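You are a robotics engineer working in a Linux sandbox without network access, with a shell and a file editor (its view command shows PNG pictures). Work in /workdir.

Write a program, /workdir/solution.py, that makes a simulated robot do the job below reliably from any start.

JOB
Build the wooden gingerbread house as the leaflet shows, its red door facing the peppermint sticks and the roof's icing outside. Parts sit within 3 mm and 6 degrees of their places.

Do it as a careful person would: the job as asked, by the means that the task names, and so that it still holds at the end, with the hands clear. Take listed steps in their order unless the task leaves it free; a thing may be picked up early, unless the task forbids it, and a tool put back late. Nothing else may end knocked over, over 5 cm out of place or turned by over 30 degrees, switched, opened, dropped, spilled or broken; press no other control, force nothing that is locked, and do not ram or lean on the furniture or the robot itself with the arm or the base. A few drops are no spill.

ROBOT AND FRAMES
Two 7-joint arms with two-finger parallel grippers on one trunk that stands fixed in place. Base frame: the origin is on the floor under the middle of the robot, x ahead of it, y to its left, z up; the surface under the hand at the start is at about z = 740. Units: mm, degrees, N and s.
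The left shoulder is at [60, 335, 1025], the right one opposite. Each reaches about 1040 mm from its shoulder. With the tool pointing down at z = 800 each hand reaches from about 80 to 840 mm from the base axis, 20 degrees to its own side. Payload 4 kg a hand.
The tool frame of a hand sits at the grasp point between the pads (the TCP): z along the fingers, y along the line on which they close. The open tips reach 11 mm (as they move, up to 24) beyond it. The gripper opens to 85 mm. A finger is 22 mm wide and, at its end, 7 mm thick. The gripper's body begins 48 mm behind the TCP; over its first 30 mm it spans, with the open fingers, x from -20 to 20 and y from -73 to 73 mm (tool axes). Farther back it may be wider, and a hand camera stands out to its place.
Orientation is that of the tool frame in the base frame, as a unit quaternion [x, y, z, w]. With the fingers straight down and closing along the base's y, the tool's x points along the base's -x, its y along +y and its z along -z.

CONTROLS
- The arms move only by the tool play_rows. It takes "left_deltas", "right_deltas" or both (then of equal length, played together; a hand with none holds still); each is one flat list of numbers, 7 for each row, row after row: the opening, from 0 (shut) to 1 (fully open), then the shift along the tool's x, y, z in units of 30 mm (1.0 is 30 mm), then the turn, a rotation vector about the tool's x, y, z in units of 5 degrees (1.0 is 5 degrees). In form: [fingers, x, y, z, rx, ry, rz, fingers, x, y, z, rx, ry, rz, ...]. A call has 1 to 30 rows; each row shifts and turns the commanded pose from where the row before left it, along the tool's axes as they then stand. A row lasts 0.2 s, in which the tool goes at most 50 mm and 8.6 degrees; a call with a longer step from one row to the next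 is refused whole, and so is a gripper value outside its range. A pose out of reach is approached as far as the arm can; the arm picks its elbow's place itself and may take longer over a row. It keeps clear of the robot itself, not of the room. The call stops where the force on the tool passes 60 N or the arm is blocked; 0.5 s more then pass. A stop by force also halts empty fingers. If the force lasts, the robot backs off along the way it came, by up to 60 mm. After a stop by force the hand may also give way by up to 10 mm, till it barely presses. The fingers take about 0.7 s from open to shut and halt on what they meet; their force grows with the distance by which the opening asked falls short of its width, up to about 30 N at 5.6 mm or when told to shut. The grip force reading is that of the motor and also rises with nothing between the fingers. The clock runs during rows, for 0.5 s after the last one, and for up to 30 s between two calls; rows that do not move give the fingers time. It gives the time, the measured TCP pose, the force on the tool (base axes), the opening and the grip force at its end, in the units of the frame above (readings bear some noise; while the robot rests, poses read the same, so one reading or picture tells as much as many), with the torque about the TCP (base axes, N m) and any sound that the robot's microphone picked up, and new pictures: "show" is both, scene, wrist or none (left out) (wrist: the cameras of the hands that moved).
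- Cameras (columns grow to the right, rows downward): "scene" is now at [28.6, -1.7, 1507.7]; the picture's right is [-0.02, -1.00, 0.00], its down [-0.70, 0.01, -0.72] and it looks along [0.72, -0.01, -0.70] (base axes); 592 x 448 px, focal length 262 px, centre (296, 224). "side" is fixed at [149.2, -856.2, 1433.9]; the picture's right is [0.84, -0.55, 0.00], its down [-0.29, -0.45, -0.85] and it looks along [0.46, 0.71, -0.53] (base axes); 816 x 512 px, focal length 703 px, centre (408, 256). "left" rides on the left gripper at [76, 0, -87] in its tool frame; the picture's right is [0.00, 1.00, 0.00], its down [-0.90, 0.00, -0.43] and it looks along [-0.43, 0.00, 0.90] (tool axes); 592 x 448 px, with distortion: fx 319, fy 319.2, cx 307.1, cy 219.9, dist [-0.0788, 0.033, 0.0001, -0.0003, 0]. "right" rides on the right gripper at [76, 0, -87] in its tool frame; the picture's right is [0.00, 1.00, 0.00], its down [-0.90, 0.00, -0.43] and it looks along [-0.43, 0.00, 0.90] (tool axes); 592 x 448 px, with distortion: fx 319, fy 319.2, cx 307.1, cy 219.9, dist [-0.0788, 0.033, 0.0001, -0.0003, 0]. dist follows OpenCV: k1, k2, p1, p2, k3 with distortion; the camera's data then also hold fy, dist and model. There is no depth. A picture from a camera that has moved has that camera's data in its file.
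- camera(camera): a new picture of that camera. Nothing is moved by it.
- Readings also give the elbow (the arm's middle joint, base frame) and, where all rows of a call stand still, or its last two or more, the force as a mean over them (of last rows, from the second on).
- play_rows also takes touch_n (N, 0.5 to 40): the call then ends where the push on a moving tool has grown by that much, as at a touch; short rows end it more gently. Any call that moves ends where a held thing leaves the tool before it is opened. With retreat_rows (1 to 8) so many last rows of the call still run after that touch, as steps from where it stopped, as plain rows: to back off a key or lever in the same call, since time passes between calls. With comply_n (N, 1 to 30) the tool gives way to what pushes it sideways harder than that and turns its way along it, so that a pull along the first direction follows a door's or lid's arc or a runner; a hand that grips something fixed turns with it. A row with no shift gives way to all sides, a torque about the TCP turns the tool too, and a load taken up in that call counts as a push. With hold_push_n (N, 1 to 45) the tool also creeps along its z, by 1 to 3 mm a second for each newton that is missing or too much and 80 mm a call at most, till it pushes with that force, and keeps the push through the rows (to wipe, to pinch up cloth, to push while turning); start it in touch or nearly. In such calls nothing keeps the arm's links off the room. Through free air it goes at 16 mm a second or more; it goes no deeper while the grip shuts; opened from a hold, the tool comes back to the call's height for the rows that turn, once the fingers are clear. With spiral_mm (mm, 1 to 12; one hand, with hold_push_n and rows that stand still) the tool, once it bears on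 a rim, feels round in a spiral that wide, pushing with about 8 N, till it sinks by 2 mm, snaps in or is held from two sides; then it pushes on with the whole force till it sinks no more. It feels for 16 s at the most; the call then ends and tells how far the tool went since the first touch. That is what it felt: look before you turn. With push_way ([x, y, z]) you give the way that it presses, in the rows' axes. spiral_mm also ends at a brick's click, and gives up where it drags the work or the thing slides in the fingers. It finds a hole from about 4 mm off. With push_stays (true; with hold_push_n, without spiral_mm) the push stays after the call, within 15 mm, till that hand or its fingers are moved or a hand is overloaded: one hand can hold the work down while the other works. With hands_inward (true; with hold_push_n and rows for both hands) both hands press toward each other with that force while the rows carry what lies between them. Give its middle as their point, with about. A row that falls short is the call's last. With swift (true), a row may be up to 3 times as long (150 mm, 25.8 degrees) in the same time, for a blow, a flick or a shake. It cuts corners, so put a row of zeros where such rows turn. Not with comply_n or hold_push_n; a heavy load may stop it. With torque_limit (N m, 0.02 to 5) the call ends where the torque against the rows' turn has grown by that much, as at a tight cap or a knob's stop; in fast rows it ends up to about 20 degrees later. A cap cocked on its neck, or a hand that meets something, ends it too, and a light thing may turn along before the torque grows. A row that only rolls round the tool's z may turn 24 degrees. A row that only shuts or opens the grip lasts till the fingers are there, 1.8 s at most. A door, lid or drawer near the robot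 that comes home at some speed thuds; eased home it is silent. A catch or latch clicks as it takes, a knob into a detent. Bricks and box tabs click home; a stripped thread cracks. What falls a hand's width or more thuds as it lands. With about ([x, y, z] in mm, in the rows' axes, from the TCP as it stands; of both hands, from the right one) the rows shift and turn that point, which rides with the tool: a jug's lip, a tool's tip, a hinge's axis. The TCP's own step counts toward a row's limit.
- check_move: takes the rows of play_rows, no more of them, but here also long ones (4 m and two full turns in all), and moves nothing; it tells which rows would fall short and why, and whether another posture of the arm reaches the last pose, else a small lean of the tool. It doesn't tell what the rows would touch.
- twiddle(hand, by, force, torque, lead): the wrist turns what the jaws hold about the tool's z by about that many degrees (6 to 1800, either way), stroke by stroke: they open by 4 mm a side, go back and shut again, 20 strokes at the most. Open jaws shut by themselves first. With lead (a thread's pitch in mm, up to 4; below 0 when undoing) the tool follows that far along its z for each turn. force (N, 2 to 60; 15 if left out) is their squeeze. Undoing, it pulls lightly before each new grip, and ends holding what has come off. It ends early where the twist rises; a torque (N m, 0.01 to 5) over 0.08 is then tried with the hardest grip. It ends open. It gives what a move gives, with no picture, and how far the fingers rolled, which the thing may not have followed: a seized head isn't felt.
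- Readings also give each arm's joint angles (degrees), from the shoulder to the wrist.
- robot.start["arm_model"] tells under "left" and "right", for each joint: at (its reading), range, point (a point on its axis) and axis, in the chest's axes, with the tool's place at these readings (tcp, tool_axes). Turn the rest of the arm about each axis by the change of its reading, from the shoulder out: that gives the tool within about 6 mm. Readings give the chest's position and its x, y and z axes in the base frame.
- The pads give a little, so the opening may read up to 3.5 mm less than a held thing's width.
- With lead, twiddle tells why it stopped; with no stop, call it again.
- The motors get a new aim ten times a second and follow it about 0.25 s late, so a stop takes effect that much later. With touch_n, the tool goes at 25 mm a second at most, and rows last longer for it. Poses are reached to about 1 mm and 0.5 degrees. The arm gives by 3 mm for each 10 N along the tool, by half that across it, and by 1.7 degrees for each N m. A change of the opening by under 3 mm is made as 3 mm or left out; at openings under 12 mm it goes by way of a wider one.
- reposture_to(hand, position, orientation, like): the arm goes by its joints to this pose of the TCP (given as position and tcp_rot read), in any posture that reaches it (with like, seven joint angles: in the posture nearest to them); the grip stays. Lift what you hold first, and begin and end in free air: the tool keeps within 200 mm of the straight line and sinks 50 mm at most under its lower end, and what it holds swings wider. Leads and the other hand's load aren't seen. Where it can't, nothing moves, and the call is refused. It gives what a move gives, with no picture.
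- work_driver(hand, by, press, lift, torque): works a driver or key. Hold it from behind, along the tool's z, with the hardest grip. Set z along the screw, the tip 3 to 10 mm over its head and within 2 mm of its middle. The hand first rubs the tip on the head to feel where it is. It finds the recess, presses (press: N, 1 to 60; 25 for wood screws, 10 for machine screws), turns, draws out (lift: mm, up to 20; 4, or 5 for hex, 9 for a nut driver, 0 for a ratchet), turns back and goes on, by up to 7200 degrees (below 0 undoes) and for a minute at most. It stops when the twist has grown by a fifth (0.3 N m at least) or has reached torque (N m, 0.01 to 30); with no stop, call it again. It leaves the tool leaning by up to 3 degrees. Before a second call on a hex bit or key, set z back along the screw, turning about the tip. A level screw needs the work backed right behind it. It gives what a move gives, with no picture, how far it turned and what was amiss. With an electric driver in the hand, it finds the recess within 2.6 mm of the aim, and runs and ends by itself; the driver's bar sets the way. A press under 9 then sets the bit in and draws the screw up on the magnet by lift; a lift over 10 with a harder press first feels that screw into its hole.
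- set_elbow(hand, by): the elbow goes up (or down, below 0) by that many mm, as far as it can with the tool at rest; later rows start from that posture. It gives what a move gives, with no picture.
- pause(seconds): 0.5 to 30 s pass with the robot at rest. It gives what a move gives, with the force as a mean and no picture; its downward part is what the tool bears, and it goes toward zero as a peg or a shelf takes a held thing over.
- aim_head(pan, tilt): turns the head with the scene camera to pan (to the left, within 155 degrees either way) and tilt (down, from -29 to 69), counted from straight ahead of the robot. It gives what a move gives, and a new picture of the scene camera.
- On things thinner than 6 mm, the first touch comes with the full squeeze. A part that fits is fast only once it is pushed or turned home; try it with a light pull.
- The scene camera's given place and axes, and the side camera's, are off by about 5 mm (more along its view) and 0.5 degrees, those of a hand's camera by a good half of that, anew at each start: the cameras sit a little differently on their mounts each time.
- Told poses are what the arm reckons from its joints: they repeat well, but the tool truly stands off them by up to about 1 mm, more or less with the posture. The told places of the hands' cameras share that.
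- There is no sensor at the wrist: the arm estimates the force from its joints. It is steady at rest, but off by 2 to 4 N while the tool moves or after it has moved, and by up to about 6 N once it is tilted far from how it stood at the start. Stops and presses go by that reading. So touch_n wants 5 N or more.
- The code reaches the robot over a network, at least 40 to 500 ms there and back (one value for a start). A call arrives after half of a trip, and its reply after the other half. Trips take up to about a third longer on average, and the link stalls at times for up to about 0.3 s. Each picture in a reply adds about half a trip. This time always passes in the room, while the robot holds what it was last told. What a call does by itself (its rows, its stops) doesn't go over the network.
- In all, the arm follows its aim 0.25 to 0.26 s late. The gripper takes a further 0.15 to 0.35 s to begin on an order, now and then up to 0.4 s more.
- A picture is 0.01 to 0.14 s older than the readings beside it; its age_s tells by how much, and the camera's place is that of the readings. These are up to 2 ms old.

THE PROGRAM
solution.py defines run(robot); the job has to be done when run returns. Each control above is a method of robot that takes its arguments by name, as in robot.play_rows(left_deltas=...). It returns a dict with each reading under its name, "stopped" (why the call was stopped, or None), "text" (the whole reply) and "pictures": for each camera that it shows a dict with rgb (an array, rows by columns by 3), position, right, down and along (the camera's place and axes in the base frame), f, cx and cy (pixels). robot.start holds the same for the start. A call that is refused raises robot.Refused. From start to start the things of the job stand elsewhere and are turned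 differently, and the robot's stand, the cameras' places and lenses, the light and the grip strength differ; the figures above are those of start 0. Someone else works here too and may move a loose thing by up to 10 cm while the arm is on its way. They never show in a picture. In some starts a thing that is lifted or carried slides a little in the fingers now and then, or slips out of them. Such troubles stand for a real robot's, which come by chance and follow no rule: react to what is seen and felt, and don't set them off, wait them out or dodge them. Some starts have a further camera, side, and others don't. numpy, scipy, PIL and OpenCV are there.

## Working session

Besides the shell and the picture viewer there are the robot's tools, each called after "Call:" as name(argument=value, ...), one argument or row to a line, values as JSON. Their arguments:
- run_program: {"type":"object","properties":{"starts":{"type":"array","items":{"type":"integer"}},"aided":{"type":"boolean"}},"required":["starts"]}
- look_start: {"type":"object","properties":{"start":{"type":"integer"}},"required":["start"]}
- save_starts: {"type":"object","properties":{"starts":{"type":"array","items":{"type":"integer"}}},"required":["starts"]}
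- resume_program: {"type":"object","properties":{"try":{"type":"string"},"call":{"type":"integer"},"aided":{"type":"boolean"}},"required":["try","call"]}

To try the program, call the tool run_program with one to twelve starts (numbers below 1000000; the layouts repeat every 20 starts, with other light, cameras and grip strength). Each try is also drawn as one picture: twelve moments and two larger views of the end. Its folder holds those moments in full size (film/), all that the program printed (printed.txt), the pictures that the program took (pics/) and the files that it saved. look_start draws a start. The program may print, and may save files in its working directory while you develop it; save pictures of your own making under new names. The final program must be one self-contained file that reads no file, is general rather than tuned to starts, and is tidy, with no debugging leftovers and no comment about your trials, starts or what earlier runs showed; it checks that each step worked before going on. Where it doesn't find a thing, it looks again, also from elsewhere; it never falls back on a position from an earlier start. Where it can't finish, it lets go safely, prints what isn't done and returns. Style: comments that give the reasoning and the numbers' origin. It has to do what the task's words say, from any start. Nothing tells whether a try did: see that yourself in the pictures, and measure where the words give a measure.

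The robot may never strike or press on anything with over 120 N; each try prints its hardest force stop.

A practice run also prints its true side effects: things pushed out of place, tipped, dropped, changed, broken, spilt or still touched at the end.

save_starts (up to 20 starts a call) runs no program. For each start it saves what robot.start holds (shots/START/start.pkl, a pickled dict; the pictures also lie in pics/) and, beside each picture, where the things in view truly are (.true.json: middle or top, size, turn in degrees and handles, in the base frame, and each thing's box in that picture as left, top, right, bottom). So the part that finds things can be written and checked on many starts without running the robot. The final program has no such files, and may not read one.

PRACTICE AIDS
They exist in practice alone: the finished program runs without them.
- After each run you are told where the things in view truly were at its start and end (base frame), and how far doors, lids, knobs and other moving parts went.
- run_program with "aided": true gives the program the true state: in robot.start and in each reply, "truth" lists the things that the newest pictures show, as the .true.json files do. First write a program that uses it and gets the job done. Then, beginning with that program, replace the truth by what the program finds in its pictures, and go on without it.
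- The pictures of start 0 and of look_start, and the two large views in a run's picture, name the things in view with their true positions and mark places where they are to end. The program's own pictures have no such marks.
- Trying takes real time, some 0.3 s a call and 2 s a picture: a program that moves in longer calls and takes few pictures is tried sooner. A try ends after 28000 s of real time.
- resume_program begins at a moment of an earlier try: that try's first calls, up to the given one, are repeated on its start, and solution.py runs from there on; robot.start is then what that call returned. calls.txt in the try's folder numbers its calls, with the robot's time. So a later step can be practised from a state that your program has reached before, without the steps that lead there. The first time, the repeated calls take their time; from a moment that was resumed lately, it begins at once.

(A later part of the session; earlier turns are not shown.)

Call:
run_program(
  starts=[46,47,48,49,50,51,52,53,54,57,58,59],
  aided=true,
)

```text
start 46: the program crashed; ended at 317 s after 208 calls; force stops 0; side effects: none; picture: runs/016_start46/film.png
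truly, at the start (base frame, mm): door gable middle [512.0, 300.0, 825.0], turned -90.0 degrees; window gable middle [564.0, 300.0, 825.0], turned -90.0 degrees; side wall panel middle [464.0, 300.0, 799.0], turned -90.0 degrees; side wall panel middle [414.0, 300.0, 799.0], turned -90.0 degrees; roof panel middle [567.0, -200.0, 801.0], turned -90.0 degrees; roof panel middle [517.0, -200.0, 801.0], turned -90.0 degrees; chimney middle [454.0, -200.0, 792.0], turned -90.0 degrees; fir tree middle [359.0, 340.0, 802.0], turned -90.0 degrees; fir tree middle [359.0, 260.0, 802.0], turned -90.0 degrees; peppermint stick middle [414.0, -145.0, 790.0], turned -90.0 degrees; peppermint stick middle [414.0, -255.0, 790.0], turned -90.0 degrees; red gumdrop middle [359.0, -255.0, 777.0], turned -90.0 degrees; yellow gumdrop middle [359.0, -145.0, 777.0], turned -90.0 degrees; green gumdrop middle [359.0, -200.0, 777.0], turned -90.0 degrees; slotted block middle [459.0, -200.0, 763.0], turned -90.0 degrees; snow base middle [449.0, 50.0, 764.0], turned -90.0 degrees
truly, at the end (base frame, mm): door gable middle [432.0, 50.0, 827.0], turned -90.0 degrees; window gable middle [524.0, 50.0, 827.0], turned -90.0 degrees; side wall panel middle [479.0, 0.0, 801.0], turned 180.0 degrees; side wall panel middle [479.0, 100.0, 801.0], turned -180.0 degrees; roof panel middle [480.0, 83.0, 865.0], turned 180.0 degrees; roof panel middle [478.0, 17.0, 865.0], turned 0.0 degrees; chimney middle [454.0, -200.0, 792.0], turned -90.0 degrees; fir tree middle [359.0, 340.0, 802.0], turned -90.0 degrees; fir tree middle [359.0, 260.0, 802.0], turned -90.0 degrees; peppermint stick middle [414.0, -145.0, 790.0], turned -90.0 degrees; peppermint stick middle [414.0, -255.0, 790.0], turned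 -90.0 degrees; red gumdrop middle [359.0, -255.0, 777.0], turned -90.0 degrees; yellow gumdrop middle [359.0, -145.0, 777.0], turned -90.0 degrees; green gumdrop middle [359.0, -200.0, 777.0], turned -90.0 degrees; snow base middle [449.0, 50.0, 764.0], turned -90.0 degrees; oak pastry board middle [459.0, 50.0, 747.0], turned -90.0 degrees
<frozen runpy>", line 203, in _run_module_as_main
  File "<frozen runpy>", line 88, in _run_code
  File "solution.py", line 1923, in run
    _run(robot)
    ~~~~^^^^^^^
  File "solution.py", line 1822, in run
    job.build()
    ~~~~~~~~~^^
  File "solution.py", line 1786, in build
    inspected = len(to_do) if self.inspect() else None
                              ~~~~~~~~~~~~^^
  File "solution.py", line 1891, in g
    r = f(s, *a, **k)
  File "solution.py", line 1744, in inspect
    return all(self.verify(arm, part, views) for part in self.kit.on(base))
  File "solution.py", line 1744, in <genexpr>
    return all(self.verify(arm, part, views) for part in self.kit.on(base))
               ~~~~~~~~~~~^^^^^^^^^^^^^^^^^^
  File "solution.py", line 1891, in g
    r = f(s, *a, **k)
  File "solution.py", line 1371, in verify
    if self.seems_home(part, views) or self.seems_home(part, views := self.close_views(arm, part)):
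                                                                      ~~~~~~~~~~~~~~~~^^^^^^^^^^^
  File "solution.py", line 1326, in close_views
    return self.look_round(arm, part.middle, (180, 230, 290, 350), part)
           ~~~~~~~~~~~~~~~^^^^^^^^^^^^^^^^^^^^^^^^^^^^^^^^^^^^^^^^^^^^^^
  File "solution.py", line 1930, in g
    views = f(s, *a, **k)
  File "solution.py", line 1242, in look_round
    views = list(itertools.islice(filter(None, views), count))
  File "solution.py", line 1241, in <genexpr>
    views = (self.look_from(arm, yaw, target, distances, part) for yaw in yaws)
             ~~~~~~~~~~~~~~^^^^^^^^^^^^^^^^^^^^^^^^^^^^^^^^^^^
  File "solution.py", line 1232, in look_from
    if self.open_above(arm, tool, 25, 85) and self.try_travel(arm, tool):
                                              ~~~~~~~~~~~~~~~^^^^^^^^^^^
  File "solution.py", line 1191, in try_travel
    arm.move(*waypoints[:-1] if stay_high else waypoints, step=22 if arm.load else 40)
    ~~~~~~~~^^^^^^^^^^^^^^^^^^^^^^^^^^^^^^^^^^^^^^^^^^^^^^^^^^^^^^^^^^^^^^^^^^^^^^^^^^
  File "solution.py", line 1881, in _move2
    r = _move(s, *w, **k)
  File "solution.py", line 1039, in move
    poses = poses[len(stretch):] and [stretch[-1], *poses[len(stretch):]][mm < 4 and degrees < 1:]
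                                     ~~~~~~~~~~~~~~~~~~~~~~~~~~~~~~~~~~~~^^^^^^^^^^^^^^^^^^^^^^^^^
TypeError: slice indices must be integers or None or have an __index__ method

start 47: the program crashed; ended at 427 s after 273 calls; force stops 0; side effects: none; picture: runs/016_start47/film.png
truly, at the start (base frame, mm): door gable middle [512.0, 350.0, 825.0], turned -90.0 degrees; window gable middle [564.0, 350.0, 825.0], turned -90.0 degrees; side wall panel middle [464.0, 350.0, 799.0], turned -90.0 degrees; side wall panel middle [414.0, 350.0, 799.0], turned -90.0 degrees; roof panel middle [567.0, -150.0, 801.0], turned -90.0 degrees; roof panel middle [517.0, -150.0, 801.0], turned -90.0 degrees; chimney middle [454.0, -150.0, 792.0], turned -90.0 degrees; fir tree middle [359.0, 390.0, 802.0], turned -90.0 degrees; fir tree middle [359.0, 310.0, 802.0], turned -90.0 degrees; peppermint stick middle [414.0, -95.0, 790.0], turned -90.0 degrees; peppermint stick middle [414.0, -205.0, 790.0], turned -90.0 degrees; red gumdrop middle [359.0, -205.0, 777.0], turned -90.0 degrees; yellow gumdrop middle [359.0, -95.0, 777.0], turned -90.0 degrees; green gumdrop middle [359.0, -150.0, 777.0], turned -90.0 degrees; slotted block middle [459.0, 350.0, 763.0], turned -90.0 degrees; slotted block middle [459.0, -150.0, 763.0], turned -90.0 degrees
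truly, at the end (base frame, mm): door gable middle [431.0, 100.0, 827.0], turned -90.0 degrees; window gable middle [524.0, 100.0, 827.0], turned -90.0 degrees; side wall panel middle [479.0, 50.0, 801.0], turned 180.0 degrees; side wall panel middle [479.0, 151.0, 801.0], turned -180.0 degrees; roof panel middle [479.0, 133.0, 865.0], turned -180.0 degrees; roof panel middle [477.0, 67.0, 865.0], turned 0.0 degrees; chimney middle [454.0, -150.0, 792.0], turned -90.0 degrees; fir tree middle [359.0, 390.0, 802.0], turned -90.0 degrees; fir tree middle [359.0, 310.0, 802.0], turned -90.0 degrees; peppermint stick middle [414.0, -95.0, 790.0], turned -90.0 degrees; peppermint stick middle [414.0, -205.0, 790.0], turned -90.0 degrees; red gumdrop middle [359.0, -205.0, 777.0], turned -90.0 degrees; yellow gumdrop middle [359.0, -95.0, 777.0], turned -90.0 degrees; green gumdrop middle [359.0, -150.0, 777.0], turned -90.0 degrees; snow base middle [449.0, 100.0, 764.0], turned -90.0 degrees; oak pastry board middle [459.0, 100.0, 747.0], turned -90.0 degrees
<frozen runpy>", line 203, in _run_module_as_main
  File "<frozen runpy>", line 88, in _run_code
  File "solution.py", line 1923, in run
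    _run(robot)
    ~~~~^^^^^^^
  File "solution.py", line 1822, in run
    job.build()
    ~~~~~~~~~^^
  File "solution.py", line 1786, in build
    inspected = len(to_do) if self.inspect() else None
                              ~~~~~~~~~~~~^^
  File "solution.py", line 1891, in g
    r = f(s, *a, **k)
  File "solution.py", line 1744, in inspect
    return all(self.verify(arm, part, views) for part in self.kit.on(base))
  File "solution.py", line 1744, in <genexpr>
    return all(self.verify(arm, part, views) for part in self.kit.on(base))
               ~~~~~~~~~~~^^^^^^^^^^^^^^^^^^
  File "solution.py", line 1891, in g
    r = f(s, *a, **k)
  File "solution.py", line 1371, in verify
    if self.seems_home(part, views) or self.seems_home(part, views := self.close_views(arm, part)):
                                                                      ~~~~~~~~~~~~~~~~^^^^^^^^^^^
  File "solution.py", line 1326, in close_views
    return self.look_round(arm, part.middle, (180, 230, 290, 350), part)
           ~~~~~~~~~~~~~~~^^^^^^^^^^^^^^^^^^^^^^^^^^^^^^^^^^^^^^^^^^^^^^
  File "solution.py", line 1930, in g
    views = f(s, *a, **k)
  File "solution.py", line 1242, in look_round
    views = list(itertools.islice(filter(None, views), count))
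  File "solution.py", line 1241, in <genexpr>
    views = (self.look_from(arm, yaw, target, distances, part) for yaw in yaws)
             ~~~~~~~~~~~~~~^^^^^^^^^^^^^^^^^^^^^^^^^^^^^^^^^^^
  File "solution.py", line 1232, in look_from
    if self.open_above(arm, tool, 25, 85) and self.try_travel(arm, tool):
                                              ~~~~~~~~~~~~~~~^^^^^^^^^^^
  File "solution.py", line 1191, in try_travel
    arm.move(*waypoints[:-1] if stay_high else waypoints, step=22 if arm.load else 40)
    ~~~~~~~~^^^^^^^^^^^^^^^^^^^^^^^^^^^^^^^^^^^^^^^^^^^^^^^^^^^^^^^^^^^^^^^^^^^^^^^^^^
  File "solution.py", line 1881, in _move2
    r = _move(s, *w, **k)
  File "solution.py", line 1039, in move
    poses = poses[len(stretch):] and [stretch[-1], *poses[len(stretch):]][mm < 4 and degrees < 1:]
                                     ~~~~~~~~~~~~~~~~~~~~~~~~~~~~~~~~~~~~^^^^^^^^^^^^^^^^^^^^^^^^^
TypeError: slice indices must be integers or None or have an __index__ method

start 48: the program crashed; ended at 334 s after 216 calls; force stops 0; side effects: none; picture: runs/016_start48/film.png
truly, at the start (base frame, mm): door gable middle [512.0, 250.0, 825.0], turned -90.0 degrees; window gable middle [564.0, 250.0, 825.0], turned -90.0 degrees; side wall panel middle [464.0, 250.0, 799.0], turned -90.0 degrees; side wall panel middle [414.0, 250.0, 799.0], turned -90.0 degrees; roof panel middle [567.0, -250.0, 801.0], turned -90.0 degrees; roof panel middle [517.0, -250.0, 801.0], turned -90.0 degrees; chimney middle [454.0, -250.0, 792.0], turned -90.0 degrees; fir tree middle [359.0, 290.0, 802.0], turned -90.0 degrees; fir tree middle [359.0, 210.0, 802.0], turned -90.0 degrees; peppermint stick middle [414.0, -195.0, 790.0], turned -90.0 degrees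; peppermint stick middle [414.0, -305.0, 790.0], turned -90.0 degrees; red gumdrop middle [359.0, -305.0, 777.0], turned -90.0 degrees; yellow gumdrop middle [359.0, -195.0, 777.0], turned -90.0 degrees; green gumdrop middle [359.0, -250.0, 777.0], turned -90.0 degrees; slotted block middle [459.0, -250.0, 763.0], turned -90.0 degrees; slotted block middle [459.0, 250.0, 763.0], turned -90.0 degrees
truly, at the end (base frame, mm): door gable middle [432.0, 0.0, 827.0], turned -90.0 degrees; window gable middle [524.0, 0.0, 827.0], turned -90.0 degrees; side wall panel middle [479.0, -50.0, 801.0], turned 180.0 degrees; side wall panel middle [479.0, 50.0, 801.0], turned -179.0 degrees; roof panel middle [479.0, 33.0, 865.0], turned -180.0 degrees; roof panel middle [478.0, -33.0, 865.0], turned 0.0 degrees; chimney middle [454.0, -250.0, 792.0], turned -90.0 degrees; fir tree middle [359.0, 290.0, 802.0], turned -90.0 degrees; fir tree middle [359.0, 210.0, 802.0], turned -90.0 degrees; peppermint stick middle [414.0, -195.0, 790.0], turned -90.0 degrees; peppermint stick middle [414.0, -305.0, 790.0], turned -90.0 degrees; red gumdrop middle [359.0, -305.0, 777.0], turned -90.0 degrees; yellow gumdrop middle [359.0, -195.0, 777.0], turned -90.0 degrees; green gumdrop middle [359.0, -250.0, 777.0], turned -90.0 degrees; snow base middle [449.0, 0.0, 764.0], turned -90.0 degrees; oak pastry board middle [459.0, 0.0, 747.0], turned -90.0 degrees
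<frozen runpy>", line 203, in _run_module_as_main
  File "<frozen runpy>", line 88, in _run_code
  File "solution.py", line 1923, in run
    _run(robot)
    ~~~~^^^^^^^
  File "solution.py", line 1822, in run
    job.build()
    ~~~~~~~~~^^
  File "solution.py", line 1786, in build
    inspected = len(to_do) if self.inspect() else None
                              ~~~~~~~~~~~~^^
  File "solution.py", line 1891, in g
    r = f(s, *a, **k)
  File "solution.py", line 1744, in inspect
    return all(self.verify(arm, part, views) for part in self.kit.on(base))
  File "solution.py", line 1744, in <genexpr>
    return all(self.verify(arm, part, views) for part in self.kit.on(base))
               ~~~~~~~~~~~^^^^^^^^^^^^^^^^^^
  File "solution.py", line 1891, in g
    r = f(s, *a, **k)
  File "solution.py", line 1371, in verify
    if self.seems_home(part, views) or self.seems_home(part, views := self.close_views(arm, part)):
                                                                      ~~~~~~~~~~~~~~~~^^^^^^^^^^^
  File "solution.py", line 1326, in close_views
    return self.look_round(arm, part.middle, (180, 230, 290, 350), part)
           ~~~~~~~~~~~~~~~^^^^^^^^^^^^^^^^^^^^^^^^^^^^^^^^^^^^^^^^^^^^^^
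  File "solution.py", line 1930, in g
    views = f(s, *a, **k)
  File "solution.py", line 1242, in look_round
    views = list(itertools.islice(filter(None, views), count))
  File "solution.py", line 1241, in <genexpr>
    views = (self.look_from(arm, yaw, target, distances, part) for yaw in yaws)
             ~~~~~~~~~~~~~~^^^^^^^^^^^^^^^^^^^^^^^^^^^^^^^^^^^
  File "solution.py", line 1232, in look_from
    if self.open_above(arm, tool, 25, 85) and self.try_travel(arm, tool):
                                              ~~~~~~~~~~~~~~~^^^^^^^^^^^
  File "solution.py", line 1191, in try_travel
    arm.move(*waypoints[:-1] if stay_high else waypoints, step=22 if arm.load else 40)
    ~~~~~~~~^^^^^^^^^^^^^^^^^^^^^^^^^^^^^^^^^^^^^^^^^^^^^^^^^^^^^^^^^^^^^^^^^^^^^^^^^^
  File "solution.py", line 1881, in _move2
    r = _move(s, *w, **k)
  File "solution.py", line 1039, in move
    poses = poses[len(stretch):] and [stretch[-1], *poses[len(stretch):]][mm < 4 and degrees < 1:]
                                     ~~~~~~~~~~~~~~~~~~~~~~~~~~~~~~~~~~~~^^^^^^^^^^^^^^^^^^^^^^^^^
TypeError: slice indices must be integers or None or have an __index__ method

start 49: the program crashed; ended at 383 s after 248 calls; force stops 0; side effects: none; picture: runs/016_start49/film.png
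truly, at the start (base frame, mm): door gable middle [512.0, 200.0, 825.0], turned -90.0 degrees; window gable middle [564.0, 200.0, 825.0], turned -90.0 degrees; side wall panel middle [464.0, 200.0, 799.0], turned -90.0 degrees; side wall panel middle [414.0, 200.0, 799.0], turned -90.0 degrees; roof panel middle [567.0, -300.0, 801.0], turned -90.0 degrees; roof panel middle [517.0, -300.0, 801.0], turned -90.0 degrees; chimney middle [454.0, -300.0, 792.0], turned -90.0 degrees; fir tree middle [359.0, 240.0, 802.0], turned -90.0 degrees; fir tree middle [359.0, 160.0, 802.0], turned -90.0 degrees; peppermint stick middle [414.0, -245.0, 790.0], turned -90.0 degrees; peppermint stick middle [414.0, -355.0, 790.0], turned -90.0 degrees; red gumdrop middle [359.0, -355.0, 777.0], turned -90.0 degrees; yellow gumdrop middle [359.0, -245.0, 777.0], turned -90.0 degrees; green gumdrop middle [359.0, -300.0, 777.0], turned -90.0 degrees; slotted block middle [459.0, -300.0, 763.0], turned -90.0 degrees; snow base middle [449.0, -50.0, 764.0], turned -90.0 degrees
truly, at the end (base frame, mm): door gable middle [433.0, -50.0, 827.0], turned -90.0 degrees; window gable middle [524.0, -50.0, 827.0], turned -90.0 degrees; side wall panel middle [479.0, -100.0, 801.0], turned 180.0 degrees; side wall panel middle [479.0, 0.0, 801.0], turned -180.0 degrees; roof panel middle [479.0, -83.0, 865.0], turned 0.0 degrees; roof panel middle [480.0, -17.0, 865.0], turned -180.0 degrees; chimney middle [445.0, -302.0, 792.0], turned -88.0 degrees; fir tree middle [359.0, 240.0, 802.0], turned -90.0 degrees; fir tree middle [359.0, 160.0, 802.0], turned -90.0 degrees; peppermint stick middle [403.0, -248.0, 790.0], turned -88.0 degrees; peppermint stick middle [407.0, -358.0, 790.0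], turned -88.0 degrees; red gumdrop middle [352.0, -360.0, 777.0], turned -88.0 degrees; yellow gumdrop middle [348.0, -250.0, 777.0], turned -88.0 degrees; green gumdrop middle [350.0, -305.0, 777.0], turned -88.0 degrees; snow base middle [449.0, -50.0, 764.0], turned -90.0 degrees; oak pastry board middle [459.0, -50.0, 747.0], turned -90.0 degrees
<frozen runpy>", line 203, in _run_module_as_main
  File "<frozen runpy>", line 88, in _run_code
  File "solution.py", line 1923, in run
    _run(robot)
    ~~~~^^^^^^^
  File "solution.py", line 1822, in run
    job.build()
    ~~~~~~~~~^^
  File "solution.py", line 1786, in build
    inspected = len(to_do) if self.inspect() else None
                              ~~~~~~~~~~~~^^
  File "solution.py", line 1891, in g
    r = f(s, *a, **k)
  File "solution.py", line 1744, in inspect
    return all(self.verify(arm, part, views) for part in self.kit.on(base))
  File "solution.py", line 1744, in <genexpr>
    return all(self.verify(arm, part, views) for part in self.kit.on(base))
               ~~~~~~~~~~~^^^^^^^^^^^^^^^^^^
  File "solution.py", line 1891, in g
    r = f(s, *a, **k)
  File "solution.py", line 1371, in verify
    if self.seems_home(part, views) or self.seems_home(part, views := self.close_views(arm, part)):
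                                                                      ~~~~~~~~~~~~~~~~^^^^^^^^^^^
  File "solution.py", line 1326, in close_views
    return self.look_round(arm, part.middle, (180, 230, 290, 350), part)
           ~~~~~~~~~~~~~~~^^^^^^^^^^^^^^^^^^^^^^^^^^^^^^^^^^^^^^^^^^^^^^
  File "solution.py", line 1930, in g
    views = f(s, *a, **k)
  File "solution.py", line 1242, in look_round
    views = list(itertools.islice(filter(None, views), count))
  File "solution.py", line 1241, in <genexpr>
    views = (self.look_from(arm, yaw, target, distances, part) for yaw in yaws)
             ~~~~~~~~~~~~~~^^^^^^^^^^^^^^^^^^^^^^^^^^^^^^^^^^^
  File "solution.py", line 1232, in look_from
    if self.open_above(arm, tool, 25, 85) and self.try_travel(arm, tool):
                                              ~~~~~~~~~~~~~~~^^^^^^^^^^^
  File "solution.py", line 1191, in try_travel
    arm.move(*waypoints[:-1] if stay_high else waypoints, step=22 if arm.load else 40)
    ~~~~~~~~^^^^^^^^^^^^^^^^^^^^^^^^^^^^^^^^^^^^^^^^^^^^^^^^^^^^^^^^^^^^^^^^^^^^^^^^^^
  File "solution.py", line 1881, in _move2
    r = _move(s, *w, **k)
  File "solution.py", line 1039, in move
    poses = poses[len(stretch):] and [stretch[-1], *poses[len(stretch):]][mm < 4 and degrees < 1:]
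                                     ~~~~~~~~~~~~~~~~~~~~~~~~~~~~~~~~~~~~^^^^^^^^^^^^^^^^^^^^^^^^^
TypeError: slice indices must be integers or None or have an __index__ method

start 50: the program crashed; ended at 308 s after 228 calls; force stops 0; side effects: none; picture: runs/016_start50/film.png
truly, at the start (base frame, mm): door gable middle [462.0, 250.0, 825.0], turned -90.0 degrees; window gable middle [514.0, 250.0, 825.0], turned -90.0 degrees; side wall panel middle [414.0, 250.0, 799.0], turned -90.0 degrees; side wall panel middle [364.0, 250.0, 799.0], turned -90.0 degrees; roof panel middle [517.0, -250.0, 801.0], turned -90.0 degrees; roof panel middle [467.0, -250.0, 801.0], turned -90.0 degrees; chimney middle [404.0, -250.0, 792.0], turned -90.0 degrees; fir tree middle [309.0, 290.0, 802.0], turned -90.0 degrees; fir tree middle [309.0, 210.0, 802.0], turned -90.0 degrees; peppermint stick middle [364.0, -195.0, 790.0], turned -90.0 degrees; peppermint stick middle [364.0, -305.0, 790.0], turned -90.0 degrees; red gumdrop middle [309.0, -305.0, 777.0], turned -90.0 degrees; yellow gumdrop middle [309.0, -195.0, 777.0], turned -90.0 degrees; green gumdrop middle [309.0, -250.0, 777.0], turned -90.0 degrees; slotted block middle [409.0, 250.0, 763.0], turned -90.0 degrees; slotted block middle [409.0, -250.0, 763.0], turned -90.0 degrees
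truly, at the end (base frame, mm): door gable middle [382.0, 0.0, 827.0], turned -90.0 degrees; window gable middle [474.0, 1.0, 827.0], turned -90.0 degrees; side wall panel middle [429.0, -50.0, 801.0], turned -180.0 degrees; side wall panel middle [429.0, 50.0, 801.0], turned -180.0 degrees; roof panel middle [431.0, 33.0, 865.0], turned -180.0 degrees; roof panel middle [430.0, -33.0, 865.0], turned 0.0 degrees; chimney middle [404.0, -250.0, 792.0], turned -90.0 degrees; fir tree middle [309.0, 290.0, 802.0], turned -90.0 degrees; fir tree middle [309.0, 210.0, 802.0], turned -90.0 degrees; peppermint stick middle [364.0, -195.0, 790.0], turned -90.0 degrees; peppermint stick middle [364.0, -305.0, 790.0], turned -90.0 degrees; red gumdrop middle [309.0, -305.0, 777.0], turned -90.0 degrees; yellow gumdrop middle [309.0, -195.0, 777.0], turned -90.0 degrees; green gumdrop middle [309.0, -250.0, 777.0], turned -90.0 degrees; snow base middle [399.0, 0.0, 764.0], turned -90.0 degrees; oak pastry board middle [409.0, 0.0, 747.0], turned -90.0 degrees
<frozen runpy>", line 203, in _run_module_as_main
  File "<frozen runpy>", line 88, in _run_code
  File "solution.py", line 1923, in run
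    _run(robot)
    ~~~~^^^^^^^
  File "solution.py", line 1822, in run
    job.build()
    ~~~~~~~~~^^
  File "solution.py", line 1786, in build
    inspected = len(to_do) if self.inspect() else None
                              ~~~~~~~~~~~~^^
  File "solution.py", line 1891, in g
    r = f(s, *a, **k)
  File "solution.py", line 1744, in inspect
    return all(self.verify(arm, part, views) for part in self.kit.on(base))
  File "solution.py", line 1744, in <genexpr>
    return all(self.verify(arm, part, views) for part in self.kit.on(base))
               ~~~~~~~~~~~^^^^^^^^^^^^^^^^^^
  File "solution.py", line 1891, in g
    r = f(s, *a, **k)
  File "solution.py", line 1371, in verify
    if self.seems_home(part, views) or self.seems_home(part, views := self.close_views(arm, part)):
                                                                      ~~~~~~~~~~~~~~~~^^^^^^^^^^^
  File "solution.py", line 1326, in close_views
    return self.look_round(arm, part.middle, (180, 230, 290, 350), part)
           ~~~~~~~~~~~~~~~^^^^^^^^^^^^^^^^^^^^^^^^^^^^^^^^^^^^^^^^^^^^^^
  File "solution.py", line 1930, in g
    views = f(s, *a, **k)
  File "solution.py", line 1242, in look_round
    views = list(itertools.islice(filter(None, views), count))
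  File "solution.py", line 1241, in <genexpr>
    views = (self.look_from(arm, yaw, target, distances, part) for yaw in yaws)
             ~~~~~~~~~~~~~~^^^^^^^^^^^^^^^^^^^^^^^^^^^^^^^^^^^
  File "solution.py", line 1232, in look_from
    if self.open_above(arm, tool, 25, 85) and self.try_travel(arm, tool):
                                              ~~~~~~~~~~~~~~~^^^^^^^^^^^
  File "solution.py", line 1191, in try_travel
    arm.move(*waypoints[:-1] if stay_high else waypoints, step=22 if arm.load else 40)
    ~~~~~~~~^^^^^^^^^^^^^^^^^^^^^^^^^^^^^^^^^^^^^^^^^^^^^^^^^^^^^^^^^^^^^^^^^^^^^^^^^^
  File "solution.py", line 1881, in _move2
    r = _move(s, *w, **k)
  File "solution.py", line 1039, in move
    poses = poses[len(stretch):] and [stretch[-1], *poses[len(stretch):]][mm < 4 and degrees < 1:]
                                     ~~~~~~~~~~~~~~~~~~~~~~~~~~~~~~~~~~~~^^^^^^^^^^^^^^^^^^^^^^^^^
TypeError: slice indices must be integers or None or have an __index__ method

start 51: the program crashed; ended at 308 s after 213 calls; force stops 0; side effects: none; picture: runs/016_start51/film.png
truly, at the start (base frame, mm): door gable middle [462.0, 300.0, 825.0], turned -90.0 degrees; window gable middle [514.0, 300.0, 825.0], turned -90.0 degrees; side wall panel middle [414.0, 300.0, 799.0], turned -90.0 degrees; side wall panel middle [364.0, 300.0, 799.0], turned -90.0 degrees; roof panel middle [517.0, -200.0, 801.0], turned -90.0 degrees; roof panel middle [467.0, -200.0, 801.0], turned -90.0 degrees; chimney middle [404.0, -200.0, 792.0], turned -90.0 degrees; fir tree middle [309.0, 340.0, 802.0], turned -90.0 degrees; fir tree middle [309.0, 260.0, 802.0], turned -90.0 degrees; peppermint stick middle [364.0, -145.0, 790.0], turned -90.0 degrees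; peppermint stick middle [364.0, -255.0, 790.0], turned -90.0 degrees; red gumdrop middle [309.0, -255.0, 777.0], turned -90.0 degrees; yellow gumdrop middle [309.0, -145.0, 777.0], turned -90.0 degrees; green gumdrop middle [309.0, -200.0, 777.0], turned -90.0 degrees; slotted block middle [409.0, 300.0, 763.0], turned -90.0 degrees; slotted block middle [409.0, -200.0, 763.0], turned -90.0 degrees
truly, at the end (base frame, mm): door gable middle [382.0, 50.0, 827.0], turned -90.0 degrees; window gable middle [474.0, 50.0, 827.0], turned -90.0 degrees; side wall panel middle [429.0, 0.0, 801.0], turned 180.0 degrees; side wall panel middle [429.0, 100.0, 801.0], turned -180.0 degrees; roof panel middle [428.0, 83.0, 865.0], turned 180.0 degrees; roof panel middle [428.0, 17.0, 865.0], turned 0.0 degrees; chimney middle [404.0, -200.0, 792.0], turned -90.0 degrees; fir tree middle [309.0, 340.0, 802.0], turned -90.0 degrees; fir tree middle [309.0, 260.0, 802.0], turned -90.0 degrees; peppermint stick middle [364.0, -145.0, 790.0], turned -90.0 degrees; peppermint stick middle [364.0, -255.0, 790.0], turned -90.0 degrees; red gumdrop middle [309.0, -255.0, 777.0], turned -90.0 degrees; yellow gumdrop middle [309.0, -145.0, 777.0], turned -90.0 degrees; green gumdrop middle [309.0, -200.0, 777.0], turned -90.0 degrees; snow base middle [399.0, 50.0, 764.0], turned -90.0 degrees; oak pastry board middle [409.0, 50.0, 747.0], turned -90.0 degrees
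<frozen runpy>", line 203, in _run_module_as_main
  File "<frozen runpy>", line 88, in _run_code
  File "solution.py", line 1923, in run
    _run(robot)
    ~~~~^^^^^^^
  File "solution.py", line 1822, in run
    job.build()
    ~~~~~~~~~^^
  File "solution.py", line 1786, in build
    inspected = len(to_do) if self.inspect() else None
                              ~~~~~~~~~~~~^^
  File "solution.py", line 1891, in g
    r = f(s, *a, **k)
  File "solution.py", line 1744, in inspect
    return all(self.verify(arm, part, views) for part in self.kit.on(base))
  File "solution.py", line 1744, in <genexpr>
    return all(self.verify(arm, part, views) for part in self.kit.on(base))
               ~~~~~~~~~~~^^^^^^^^^^^^^^^^^^
  File "solution.py", line 1891, in g
    r = f(s, *a, **k)
  File "solution.py", line 1371, in verify
    if self.seems_home(part, views) or self.seems_home(part, views := self.close_views(arm, part)):
                                                                      ~~~~~~~~~~~~~~~~^^^^^^^^^^^
  File "solution.py", line 1326, in close_views
    return self.look_round(arm, part.middle, (180, 230, 290, 350), part)
           ~~~~~~~~~~~~~~~^^^^^^^^^^^^^^^^^^^^^^^^^^^^^^^^^^^^^^^^^^^^^^
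  File "solution.py", line 1930, in g
    views = f(s, *a, **k)
  File "solution.py", line 1242, in look_round
    views = list(itertools.islice(filter(None, views), count))
  File "solution.py", line 1241, in <genexpr>
    views = (self.look_from(arm, yaw, target, distances, part) for yaw in yaws)
             ~~~~~~~~~~~~~~^^^^^^^^^^^^^^^^^^^^^^^^^^^^^^^^^^^
  File "solution.py", line 1232, in look_from
    if self.open_above(arm, tool, 25, 85) and self.try_travel(arm, tool):
                                              ~~~~~~~~~~~~~~~^^^^^^^^^^^
  File "solution.py", line 1191, in try_travel
    arm.move(*waypoints[:-1] if stay_high else waypoints, step=22 if arm.load else 40)
    ~~~~~~~~^^^^^^^^^^^^^^^^^^^^^^^^^^^^^^^^^^^^^^^^^^^^^^^^^^^^^^^^^^^^^^^^^^^^^^^^^^
  File "solution.py", line 1881, in _move2
    r = _move(s, *w, **k)
  File "solution.py", line 1039, in move
    poses = poses[len(stretch):] and [stretch[-1], *poses[len(stretch):]][mm < 4 and degrees < 1:]
                                     ~~~~~~~~~~~~~~~~~~~~~~~~~~~~~~~~~~~~^^^^^^^^^^^^^^^^^^^^^^^^^
TypeError: slice indices must be integers or None or have an __index__ method

start 52: the program crashed; ended at 295 s after 216 calls; force stops 0; side effects: none; picture: runs/016_start52/film.png
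truly, at the start (base frame, mm): door gable middle [462.0, 250.0, 825.0], turned -90.0 degrees; window gable middle [514.0, 250.0, 825.0], turned -90.0 degrees; side wall panel middle [414.0, 250.0, 799.0], turned -90.0 degrees; side wall panel middle [364.0, 250.0, 799.0], turned -90.0 degrees; roof panel middle [517.0, -250.0, 801.0], turned -90.0 degrees; roof panel middle [467.0, -250.0, 801.0], turned -90.0 degrees; chimney middle [404.0, -250.0, 792.0], turned -90.0 degrees; fir tree middle [309.0, 290.0, 802.0], turned -90.0 degrees; fir tree middle [309.0, 210.0, 802.0], turned -90.0 degrees; peppermint stick middle [364.0, -195.0, 790.0], turned -90.0 degrees; peppermint stick middle [364.0, -305.0, 790.0], turned -90.0 degrees; red gumdrop middle [309.0, -305.0, 777.0], turned -90.0 degrees; yellow gumdrop middle [309.0, -195.0, 777.0], turned -90.0 degrees; green gumdrop middle [309.0, -250.0, 777.0], turned -90.0 degrees; slotted block middle [409.0, -250.0, 763.0], turned -90.0 degrees; gingerbread house leaflet middle [737.0, -312.0, 873.0], turned -84.0 degrees
truly, at the end (base frame, mm): door gable middle [383.0, 0.0, 827.0], turned -90.0 degrees; window gable middle [474.0, 0.0, 827.0], turned -90.0 degrees; side wall panel middle [429.0, -50.0, 801.0], turned 180.0 degrees; side wall panel middle [429.0, 50.0, 801.0], turned -180.0 degrees; roof panel middle [430.0, 33.0, 865.0], turned -180.0 degrees; roof panel middle [429.0, -33.0, 865.0], turned 0.0 degrees; chimney middle [404.0, -250.0, 792.0], turned -90.0 degrees; fir tree middle [309.0, 290.0, 802.0], turned -90.0 degrees; fir tree middle [309.0, 210.0, 802.0], turned -90.0 degrees; peppermint stick middle [364.0, -195.0, 790.0], turned -90.0 degrees; peppermint stick middle [364.0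, -305.0, 790.0], turned -90.0 degrees; red gumdrop middle [309.0, -305.0, 777.0], turned -90.0 degrees; yellow gumdrop middle [309.0, -195.0, 777.0], turned -90.0 degrees; green gumdrop middle [309.0, -250.0, 777.0], turned -90.0 degrees; snow base middle [399.0, 0.0, 764.0], turned -90.0 degrees; oak pastry board middle [409.0, 0.0, 747.0], turned -90.0 degrees
<frozen runpy>", line 203, in _run_module_as_main
  File "<frozen runpy>", line 88, in _run_code
  File "solution.py", line 1923, in run
    _run(robot)
    ~~~~^^^^^^^
  File "solution.py", line 1822, in run
    job.build()
    ~~~~~~~~~^^
  File "solution.py", line 1786, in build
    inspected = len(to_do) if self.inspect() else None
                              ~~~~~~~~~~~~^^
  File "solution.py", line 1891, in g
    r = f(s, *a, **k)
  File "solution.py", line 1744, in inspect
    return all(self.verify(arm, part, views) for part in self.kit.on(base))
  File "solution.py", line 1744, in <genexpr>
    return all(self.verify(arm, part, views) for part in self.kit.on(base))
               ~~~~~~~~~~~^^^^^^^^^^^^^^^^^^
  File "solution.py", line 1891, in g
    r = f(s, *a, **k)
  File "solution.py", line 1371, in verify
    if self.seems_home(part, views) or self.seems_home(part, views := self.close_views(arm, part)):
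                                                                      ~~~~~~~~~~~~~~~~^^^^^^^^^^^
  File "solution.py", line 1326, in close_views
    return self.look_round(arm, part.middle, (180, 230, 290, 350), part)
           ~~~~~~~~~~~~~~~^^^^^^^^^^^^^^^^^^^^^^^^^^^^^^^^^^^^^^^^^^^^^^
  File "solution.py", line 1930, in g
    views = f(s, *a, **k)
  File "solution.py", line 1242, in look_round
    views = list(itertools.islice(filter(None, views), count))
  File "solution.py", line 1241, in <genexpr>
    views = (self.look_from(arm, yaw, target, distances, part) for yaw in yaws)
             ~~~~~~~~~~~~~~^^^^^^^^^^^^^^^^^^^^^^^^^^^^^^^^^^^
  File "solution.py", line 1232, in look_from
    if self.open_above(arm, tool, 25, 85) and self.try_travel(arm, tool):
                                              ~~~~~~~~~~~~~~~^^^^^^^^^^^
  File "solution.py", line 1191, in try_travel
    arm.move(*waypoints[:-1] if stay_high else waypoints, step=22 if arm.load else 40)
    ~~~~~~~~^^^^^^^^^^^^^^^^^^^^^^^^^^^^^^^^^^^^^^^^^^^^^^^^^^^^^^^^^^^^^^^^^^^^^^^^^^
  File "solution.py", line 1881, in _move2
    r = _move(s, *w, **k)
  File "solution.py", line 1039, in move
    poses = poses[len(stretch):] and [stretch[-1], *poses[len(stretch):]][mm < 4 and degrees < 1:]
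                                     ~~~~~~~~~~~~~~~~~~~~~~~~~~~~~~~~~~~~^^^^^^^^^^^^^^^^^^^^^^^^^
TypeError: slice indices must be integers or None or have an __index__ method

start 53: the program crashed; ended at 369 s after 224 calls; force stops 0; side effects: none; picture: runs/016_start53/film.png
truly, at the start (base frame, mm): door gable middle [462.0, 250.0, 825.0], turned -90.0 degrees; window gable middle [514.0, 250.0, 825.0], turned -90.0 degrees; side wall panel middle [414.0, 250.0, 799.0], turned -90.0 degrees; side wall panel middle [364.0, 250.0, 799.0], turned -90.0 degrees; roof panel middle [517.0, -250.0, 801.0], turned -90.0 degrees; roof panel middle [467.0, -250.0, 801.0], turned -90.0 degrees; chimney middle [404.0, -250.0, 792.0], turned -90.0 degrees; fir tree middle [309.0, 290.0, 802.0], turned -90.0 degrees; fir tree middle [309.0, 210.0, 802.0], turned -90.0 degrees; peppermint stick middle [364.0, -195.0, 790.0], turned -90.0 degrees; peppermint stick middle [364.0, -305.0, 790.0], turned -90.0 degrees; red gumdrop middle [309.0, -305.0, 777.0], turned -90.0 degrees; yellow gumdrop middle [309.0, -195.0, 777.0], turned -90.0 degrees; green gumdrop middle [309.0, -250.0, 777.0], turned -90.0 degrees; slotted block middle [409.0, 250.0, 763.0], turned -90.0 degrees; slotted block middle [409.0, -250.0, 763.0], turned -90.0 degrees
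truly, at the end (base frame, mm): door gable middle [382.0, 0.0, 827.0], turned -90.0 degrees; window gable middle [474.0, 0.0, 827.0], turned -90.0 degrees; side wall panel middle [429.0, -50.0, 801.0], turned -180.0 degrees; side wall panel middle [429.0, 50.0, 801.0], turned -180.0 degrees; roof panel middle [429.0, 33.0, 865.0], turned 180.0 degrees; roof panel middle [427.0, -33.0, 865.0], turned 0.0 degrees; chimney middle [404.0, -250.0, 792.0], turned -90.0 degrees; fir tree middle [309.0, 290.0, 802.0], turned -90.0 degrees; fir tree middle [309.0, 210.0, 802.0], turned -90.0 degrees; peppermint stick middle [364.0, -195.0, 790.0], turned -90.0 degrees; peppermint stick middle [364.0, -305.0, 790.0], turned -90.0 degrees; red gumdrop middle [309.0, -305.0, 777.0], turned -90.0 degrees; yellow gumdrop middle [309.0, -195.0, 777.0], turned -90.0 degrees; green gumdrop middle [309.0, -250.0, 777.0], turned -90.0 degrees; snow base middle [399.0, 0.0, 764.0], turned -90.0 degrees; oak pastry board middle [409.0, 0.0, 747.0], turned -90.0 degrees
<frozen runpy>", line 203, in _run_module_as_main
  File "<frozen runpy>", line 88, in _run_code
  File "solution.py", line 1923, in run
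    _run(robot)
    ~~~~^^^^^^^
  File "solution.py", line 1822, in run
    job.build()
    ~~~~~~~~~^^
  File "solution.py", line 1786, in build
    inspected = len(to_do) if self.inspect() else None
                              ~~~~~~~~~~~~^^
  File "solution.py", line 1891, in g
    r = f(s, *a, **k)
  File "solution.py", line 1744, in inspect
    return all(self.verify(arm, part, views) for part in self.kit.on(base))
  File "solution.py", line 1744, in <genexpr>
    return all(self.verify(arm, part, views) for part in self.kit.on(base))
               ~~~~~~~~~~~^^^^^^^^^^^^^^^^^^
  File "solution.py", line 1891, in g
    r = f(s, *a, **k)
  File "solution.py", line 1371, in verify
    if self.seems_home(part, views) or self.seems_home(part, views := self.close_views(arm, part)):
                                                                      ~~~~~~~~~~~~~~~~^^^^^^^^^^^
  File "solution.py", line 1326, in close_views
    return self.look_round(arm, part.middle, (180, 230, 290, 350), part)
           ~~~~~~~~~~~~~~~^^^^^^^^^^^^^^^^^^^^^^^^^^^^^^^^^^^^^^^^^^^^^^
  File "solution.py", line 1930, in g
    views = f(s, *a, **k)
  File "solution.py", line 1242, in look_round
    views = list(itertools.islice(filter(None, views), count))
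  File "solution.py", line 1241, in <genexpr>
    views = (self.look_from(arm, yaw, target, distances, part) for yaw in yaws)
             ~~~~~~~~~~~~~~^^^^^^^^^^^^^^^^^^^^^^^^^^^^^^^^^^^
  File "solution.py", line 1232, in look_from
    if self.open_above(arm, tool, 25, 85) and self.try_travel(arm, tool):
                                              ~~~~~~~~~~~~~~~^^^^^^^^^^^
  File "solution.py", line 1191, in try_travel
    arm.move(*waypoints[:-1] if stay_high else waypoints, step=22 if arm.load else 40)
    ~~~~~~~~^^^^^^^^^^^^^^^^^^^^^^^^^^^^^^^^^^^^^^^^^^^^^^^^^^^^^^^^^^^^^^^^^^^^^^^^^^
  File "solution.py", line 1881, in _move2
    r = _move(s, *w, **k)
  File "solution.py", line 1039, in move
    poses = poses[len(stretch):] and [stretch[-1], *poses[len(stretch):]][mm < 4 and degrees < 1:]
                                     ~~~~~~~~~~~~~~~~~~~~~~~~~~~~~~~~~~~~^^^^^^^^^^^^^^^^^^^^^^^^^
TypeError: slice indices must be integers or None or have an __index__ method

start 54: the program crashed; ended at 308 s after 217 calls; force stops 0; side effects: none; picture: runs/016_start54/film.png
truly, at the start (base frame, mm): door gable middle [462.0, 300.0, 825.0], turned -90.0 degrees; window gable middle [514.0, 300.0, 825.0], turned -90.0 degrees; side wall panel middle [414.0, 300.0, 799.0], turned -90.0 degrees; side wall panel middle [364.0, 300.0, 799.0], turned -90.0 degrees; roof panel middle [517.0, -200.0, 801.0], turned -90.0 degrees; roof panel middle [467.0, -200.0, 801.0], turned -90.0 degrees; chimney middle [404.0, -200.0, 792.0], turned -90.0 degrees; fir tree middle [309.0, 340.0, 802.0], turned -90.0 degrees; fir tree middle [309.0, 260.0, 802.0], turned -90.0 degrees; peppermint stick middle [364.0, -145.0, 790.0], turned -90.0 degrees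; peppermint stick middle [364.0, -255.0, 790.0], turned -90.0 degrees; red gumdrop middle [309.0, -255.0, 777.0], turned -90.0 degrees; yellow gumdrop middle [309.0, -145.0, 777.0], turned -90.0 degrees; green gumdrop middle [309.0, -200.0, 777.0], turned -90.0 degrees; gingerbread house leaflet middle [732.0, -178.0, 873.0], turned -87.0 degrees; slotted block middle [409.0, -200.0, 763.0], turned -90.0 degrees
truly, at the end (base frame, mm): door gable middle [382.0, 50.0, 827.0], turned -90.0 degrees; window gable middle [474.0, 50.0, 827.0], turned -90.0 degrees; side wall panel middle [429.0, 0.0, 801.0], turned 180.0 degrees; side wall panel middle [429.0, 100.0, 801.0], turned 180.0 degrees; roof panel middle [429.0, 83.0, 865.0], turned 180.0 degrees; roof panel middle [429.0, 17.0, 865.0], turned 0.0 degrees; chimney middle [404.0, -200.0, 792.0], turned -90.0 degrees; fir tree middle [309.0, 340.0, 802.0], turned -90.0 degrees; fir tree middle [309.0, 260.0, 802.0], turned -90.0 degrees; peppermint stick middle [364.0, -145.0, 790.0], turned -90.0 degrees; peppermint stick middle [364.0, -255.0, 790.0], turned -90.0 degrees; red gumdrop middle [309.0, -255.0, 777.0], turned -90.0 degrees; yellow gumdrop middle [309.0, -145.0, 777.0], turned -90.0 degrees; green gumdrop middle [309.0, -200.0, 777.0], turned -90.0 degrees; snow base middle [399.0, 50.0, 764.0], turned -90.0 degrees; oak pastry board middle [409.0, 50.0, 747.0], turned -90.0 degrees
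<frozen runpy>", line 203, in _run_module_as_main
  File "<frozen runpy>", line 88, in _run_code
  File "solution.py", line 1923, in run
    _run(robot)
    ~~~~^^^^^^^
  File "solution.py", line 1822, in run
    job.build()
    ~~~~~~~~~^^
  File "solution.py", line 1786, in build
    inspected = len(to_do) if self.inspect() else None
                              ~~~~~~~~~~~~^^
  File "solution.py", line 1891, in g
    r = f(s, *a, **k)
  File "solution.py", line 1744, in inspect
    return all(self.verify(arm, part, views) for part in self.kit.on(base))
  File "solution.py", line 1744, in <genexpr>
    return all(self.verify(arm, part, views) for part in self.kit.on(base))
               ~~~~~~~~~~~^^^^^^^^^^^^^^^^^^
  File "solution.py", line 1891, in g
    r = f(s, *a, **k)
  File "solution.py", line 1371, in verify
    if self.seems_home(part, views) or self.seems_home(part, views := self.close_views(arm, part)):
                                                                      ~~~~~~~~~~~~~~~~^^^^^^^^^^^
  File "solution.py", line 1326, in close_views
    return self.look_round(arm, part.middle, (180, 230, 290, 350), part)
           ~~~~~~~~~~~~~~~^^^^^^^^^^^^^^^^^^^^^^^^^^^^^^^^^^^^^^^^^^^^^^
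  File "solution.py", line 1930, in g
    views = f(s, *a, **k)
  File "solution.py", line 1242, in look_round
    views = list(itertools.islice(filter(None, views), count))
  File "solution.py", line 1241, in <genexpr>
    views = (self.look_from(arm, yaw, target, distances, part) for yaw in yaws)
             ~~~~~~~~~~~~~~^^^^^^^^^^^^^^^^^^^^^^^^^^^^^^^^^^^
  File "solution.py", line 1232, in look_from
    if self.open_above(arm, tool, 25, 85) and self.try_travel(arm, tool):
                                              ~~~~~~~~~~~~~~~^^^^^^^^^^^
  File "solution.py", line 1191, in try_travel
    arm.move(*waypoints[:-1] if stay_high else waypoints, step=22 if arm.load else 40)
    ~~~~~~~~^^^^^^^^^^^^^^^^^^^^^^^^^^^^^^^^^^^^^^^^^^^^^^^^^^^^^^^^^^^^^^^^^^^^^^^^^^
  File "solution.py", line 1881, in _move2
    r = _move(s, *w, **k)
  File "solution.py", line 1039, in move
    poses = poses[len(stretch):] and [stretch[-1], *poses[len(stretch):]][mm < 4 and degrees < 1:]
                                     ~~~~~~~~~~~~~~~~~~~~~~~~~~~~~~~~~~~~^^^^^^^^^^^^^^^^^^^^^^^^^
TypeError: slice indices must be integers or None or have an __index__ method

start 57: the program ran to its end; ended at 35 s after 17 calls; force stops 0; side effects: none; picture: runs/016_start57/film.png
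truly, at the start (base frame, mm): door gable middle [462.0, 250.0, 825.0], turned -90.0 degrees; window gable middle [514.0, 250.0, 825.0], turned -90.0 degrees; side wall panel middle [414.0, 250.0, 799.0], turned -90.0 degrees; side wall panel middle [364.0, 250.0, 799.0], turned -90.0 degrees; roof panel middle [517.0, -250.0, 801.0], turned -90.0 degrees; roof panel middle [467.0, -250.0, 801.0], turned -90.0 degrees; chimney middle [404.0, -250.0, 792.0], turned -90.0 degrees; fir tree middle [309.0, 290.0, 802.0], turned -90.0 degrees; fir tree middle [309.0, 210.0, 802.0], turned -90.0 degrees; peppermint stick middle [364.0, -195.0, 790.0], turned -90.0 degrees; peppermint stick middle [364.0, -305.0, 790.0], turned -90.0 degrees; red gumdrop middle [309.0, -305.0, 777.0], turned -90.0 degrees; yellow gumdrop middle [309.0, -195.0, 777.0], turned -90.0 degrees; green gumdrop middle [309.0, -250.0, 777.0], turned -90.0 degrees; gingerbread house leaflet middle [701.0, -205.0, 873.0], turned -85.0 degrees; slotted block middle [409.0, -250.0, 763.0], turned -90.0 degrees
truly, at the end (base frame, mm): door gable middle [462.0, 250.0, 825.0], turned -90.0 degrees; window gable middle [514.0, 250.0, 825.0], turned -90.0 degrees; side wall panel middle [414.0, 250.0, 799.0], turned -90.0 degrees; side wall panel middle [364.0, 250.0, 799.0], turned -90.0 degrees; roof panel middle [517.0, -250.0, 801.0], turned -90.0 degrees; roof panel middle [467.0, -250.0, 801.0], turned -90.0 degrees; chimney middle [404.0, -250.0, 792.0], turned -90.0 degrees; fir tree middle [309.0, 290.0, 802.0], turned -90.0 degrees; fir tree middle [309.0, 210.0, 802.0], turned -90.0 degrees; peppermint stick middle [364.0, -195.0, 790.0], turned -90.0 degrees; peppermint stick middle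 [364.0, -305.0, 790.0], turned -90.0 degrees; red gumdrop middle [309.0, -305.0, 777.0], turned -90.0 degrees; yellow gumdrop middle [309.0, -195.0, 777.0], turned -90.0 degrees; green gumdrop middle [309.0, -250.0, 777.0], turned -90.0 degrees; slotted block middle [409.0, -250.0, 763.0], turned -90.0 degrees; slotted block middle [409.0, 250.0, 763.0], turned -90.0 degrees
the snow base is not where it was seen; looking again
the snow base is not to be seen; looking again
the snow base is not to be seen; looking again
the snow base is not to be seen; looking again
the snow base is not to be seen; looking again
the snow base is not to be seen; looking again
Not finished: the kit was not found. Not in place: window gable, door gable, right wall, left wall, right roof panel, left roof panel, chimney, left stick, right stick, left tree, right tree, red gumdrop, yellow gumdrop, green gumdrop.
time 35 calls 17

start 58: the program crashed; ended at 318 s after 220 calls; force stops 0; side effects: none; picture: runs/016_start58/film.png
truly, at the start (base frame, mm): door gable middle [512.0, 200.0, 825.0], turned -90.0 degrees; window gable middle [564.0, 200.0, 825.0], turned -90.0 degrees; side wall panel middle [464.0, 200.0, 799.0], turned -90.0 degrees; side wall panel middle [414.0, 200.0, 799.0], turned -90.0 degrees; roof panel middle [567.0, -300.0, 801.0], turned -90.0 degrees; roof panel middle [517.0, -300.0, 801.0], turned -90.0 degrees; chimney middle [454.0, -300.0, 792.0], turned -90.0 degrees; fir tree middle [359.0, 240.0, 802.0], turned -90.0 degrees; fir tree middle [359.0, 160.0, 802.0], turned -90.0 degrees; peppermint stick middle [414.0, -245.0, 790.0], turned -90.0 degrees; peppermint stick middle [414.0, -355.0, 790.0], turned -90.0 degrees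; red gumdrop middle [359.0, -355.0, 777.0], turned -90.0 degrees; yellow gumdrop middle [359.0, -245.0, 777.0], turned -90.0 degrees; green gumdrop middle [359.0, -300.0, 777.0], turned -90.0 degrees; slotted block middle [459.0, 200.0, 763.0], turned -90.0 degrees; snow base middle [449.0, -50.0, 764.0], turned -90.0 degrees
truly, at the end (base frame, mm): door gable middle [433.0, -52.0, 827.0], turned -91.0 degrees; window gable middle [525.0, -53.0, 827.0], turned -91.0 degrees; side wall panel middle [479.0, -102.0, 801.0], turned 180.0 degrees; side wall panel middle [480.0, -2.0, 801.0], turned 180.0 degrees; roof panel middle [480.0, -19.0, 865.0], turned 179.0 degrees; roof panel middle [479.0, -85.0, 865.0], turned -1.0 degrees; chimney middle [454.0, -300.0, 792.0], turned -90.0 degrees; fir tree middle [359.0, 240.0, 802.0], turned -90.0 degrees; fir tree middle [359.0, 160.0, 802.0], turned -90.0 degrees; peppermint stick middle [414.0, -245.0, 790.0], turned -90.0 degrees; peppermint stick middle [414.0, -355.0, 790.0], turned -90.0 degrees; red gumdrop middle [359.0, -355.0, 777.0], turned -90.0 degrees; yellow gumdrop middle [359.0, -245.0, 777.0], turned -90.0 degrees; green gumdrop middle [359.0, -300.0, 777.0], turned -90.0 degrees; snow base middle [449.0, -52.0, 764.0], turned -91.0 degrees; oak pastry board middle [459.0, -50.0, 747.0], turned -90.0 degrees
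<frozen runpy>", line 203, in _run_module_as_main
  File "<frozen runpy>", line 88, in _run_code
  File "solution.py", line 1923, in run
    _run(robot)
    ~~~~^^^^^^^
  File "solution.py", line 1822, in run
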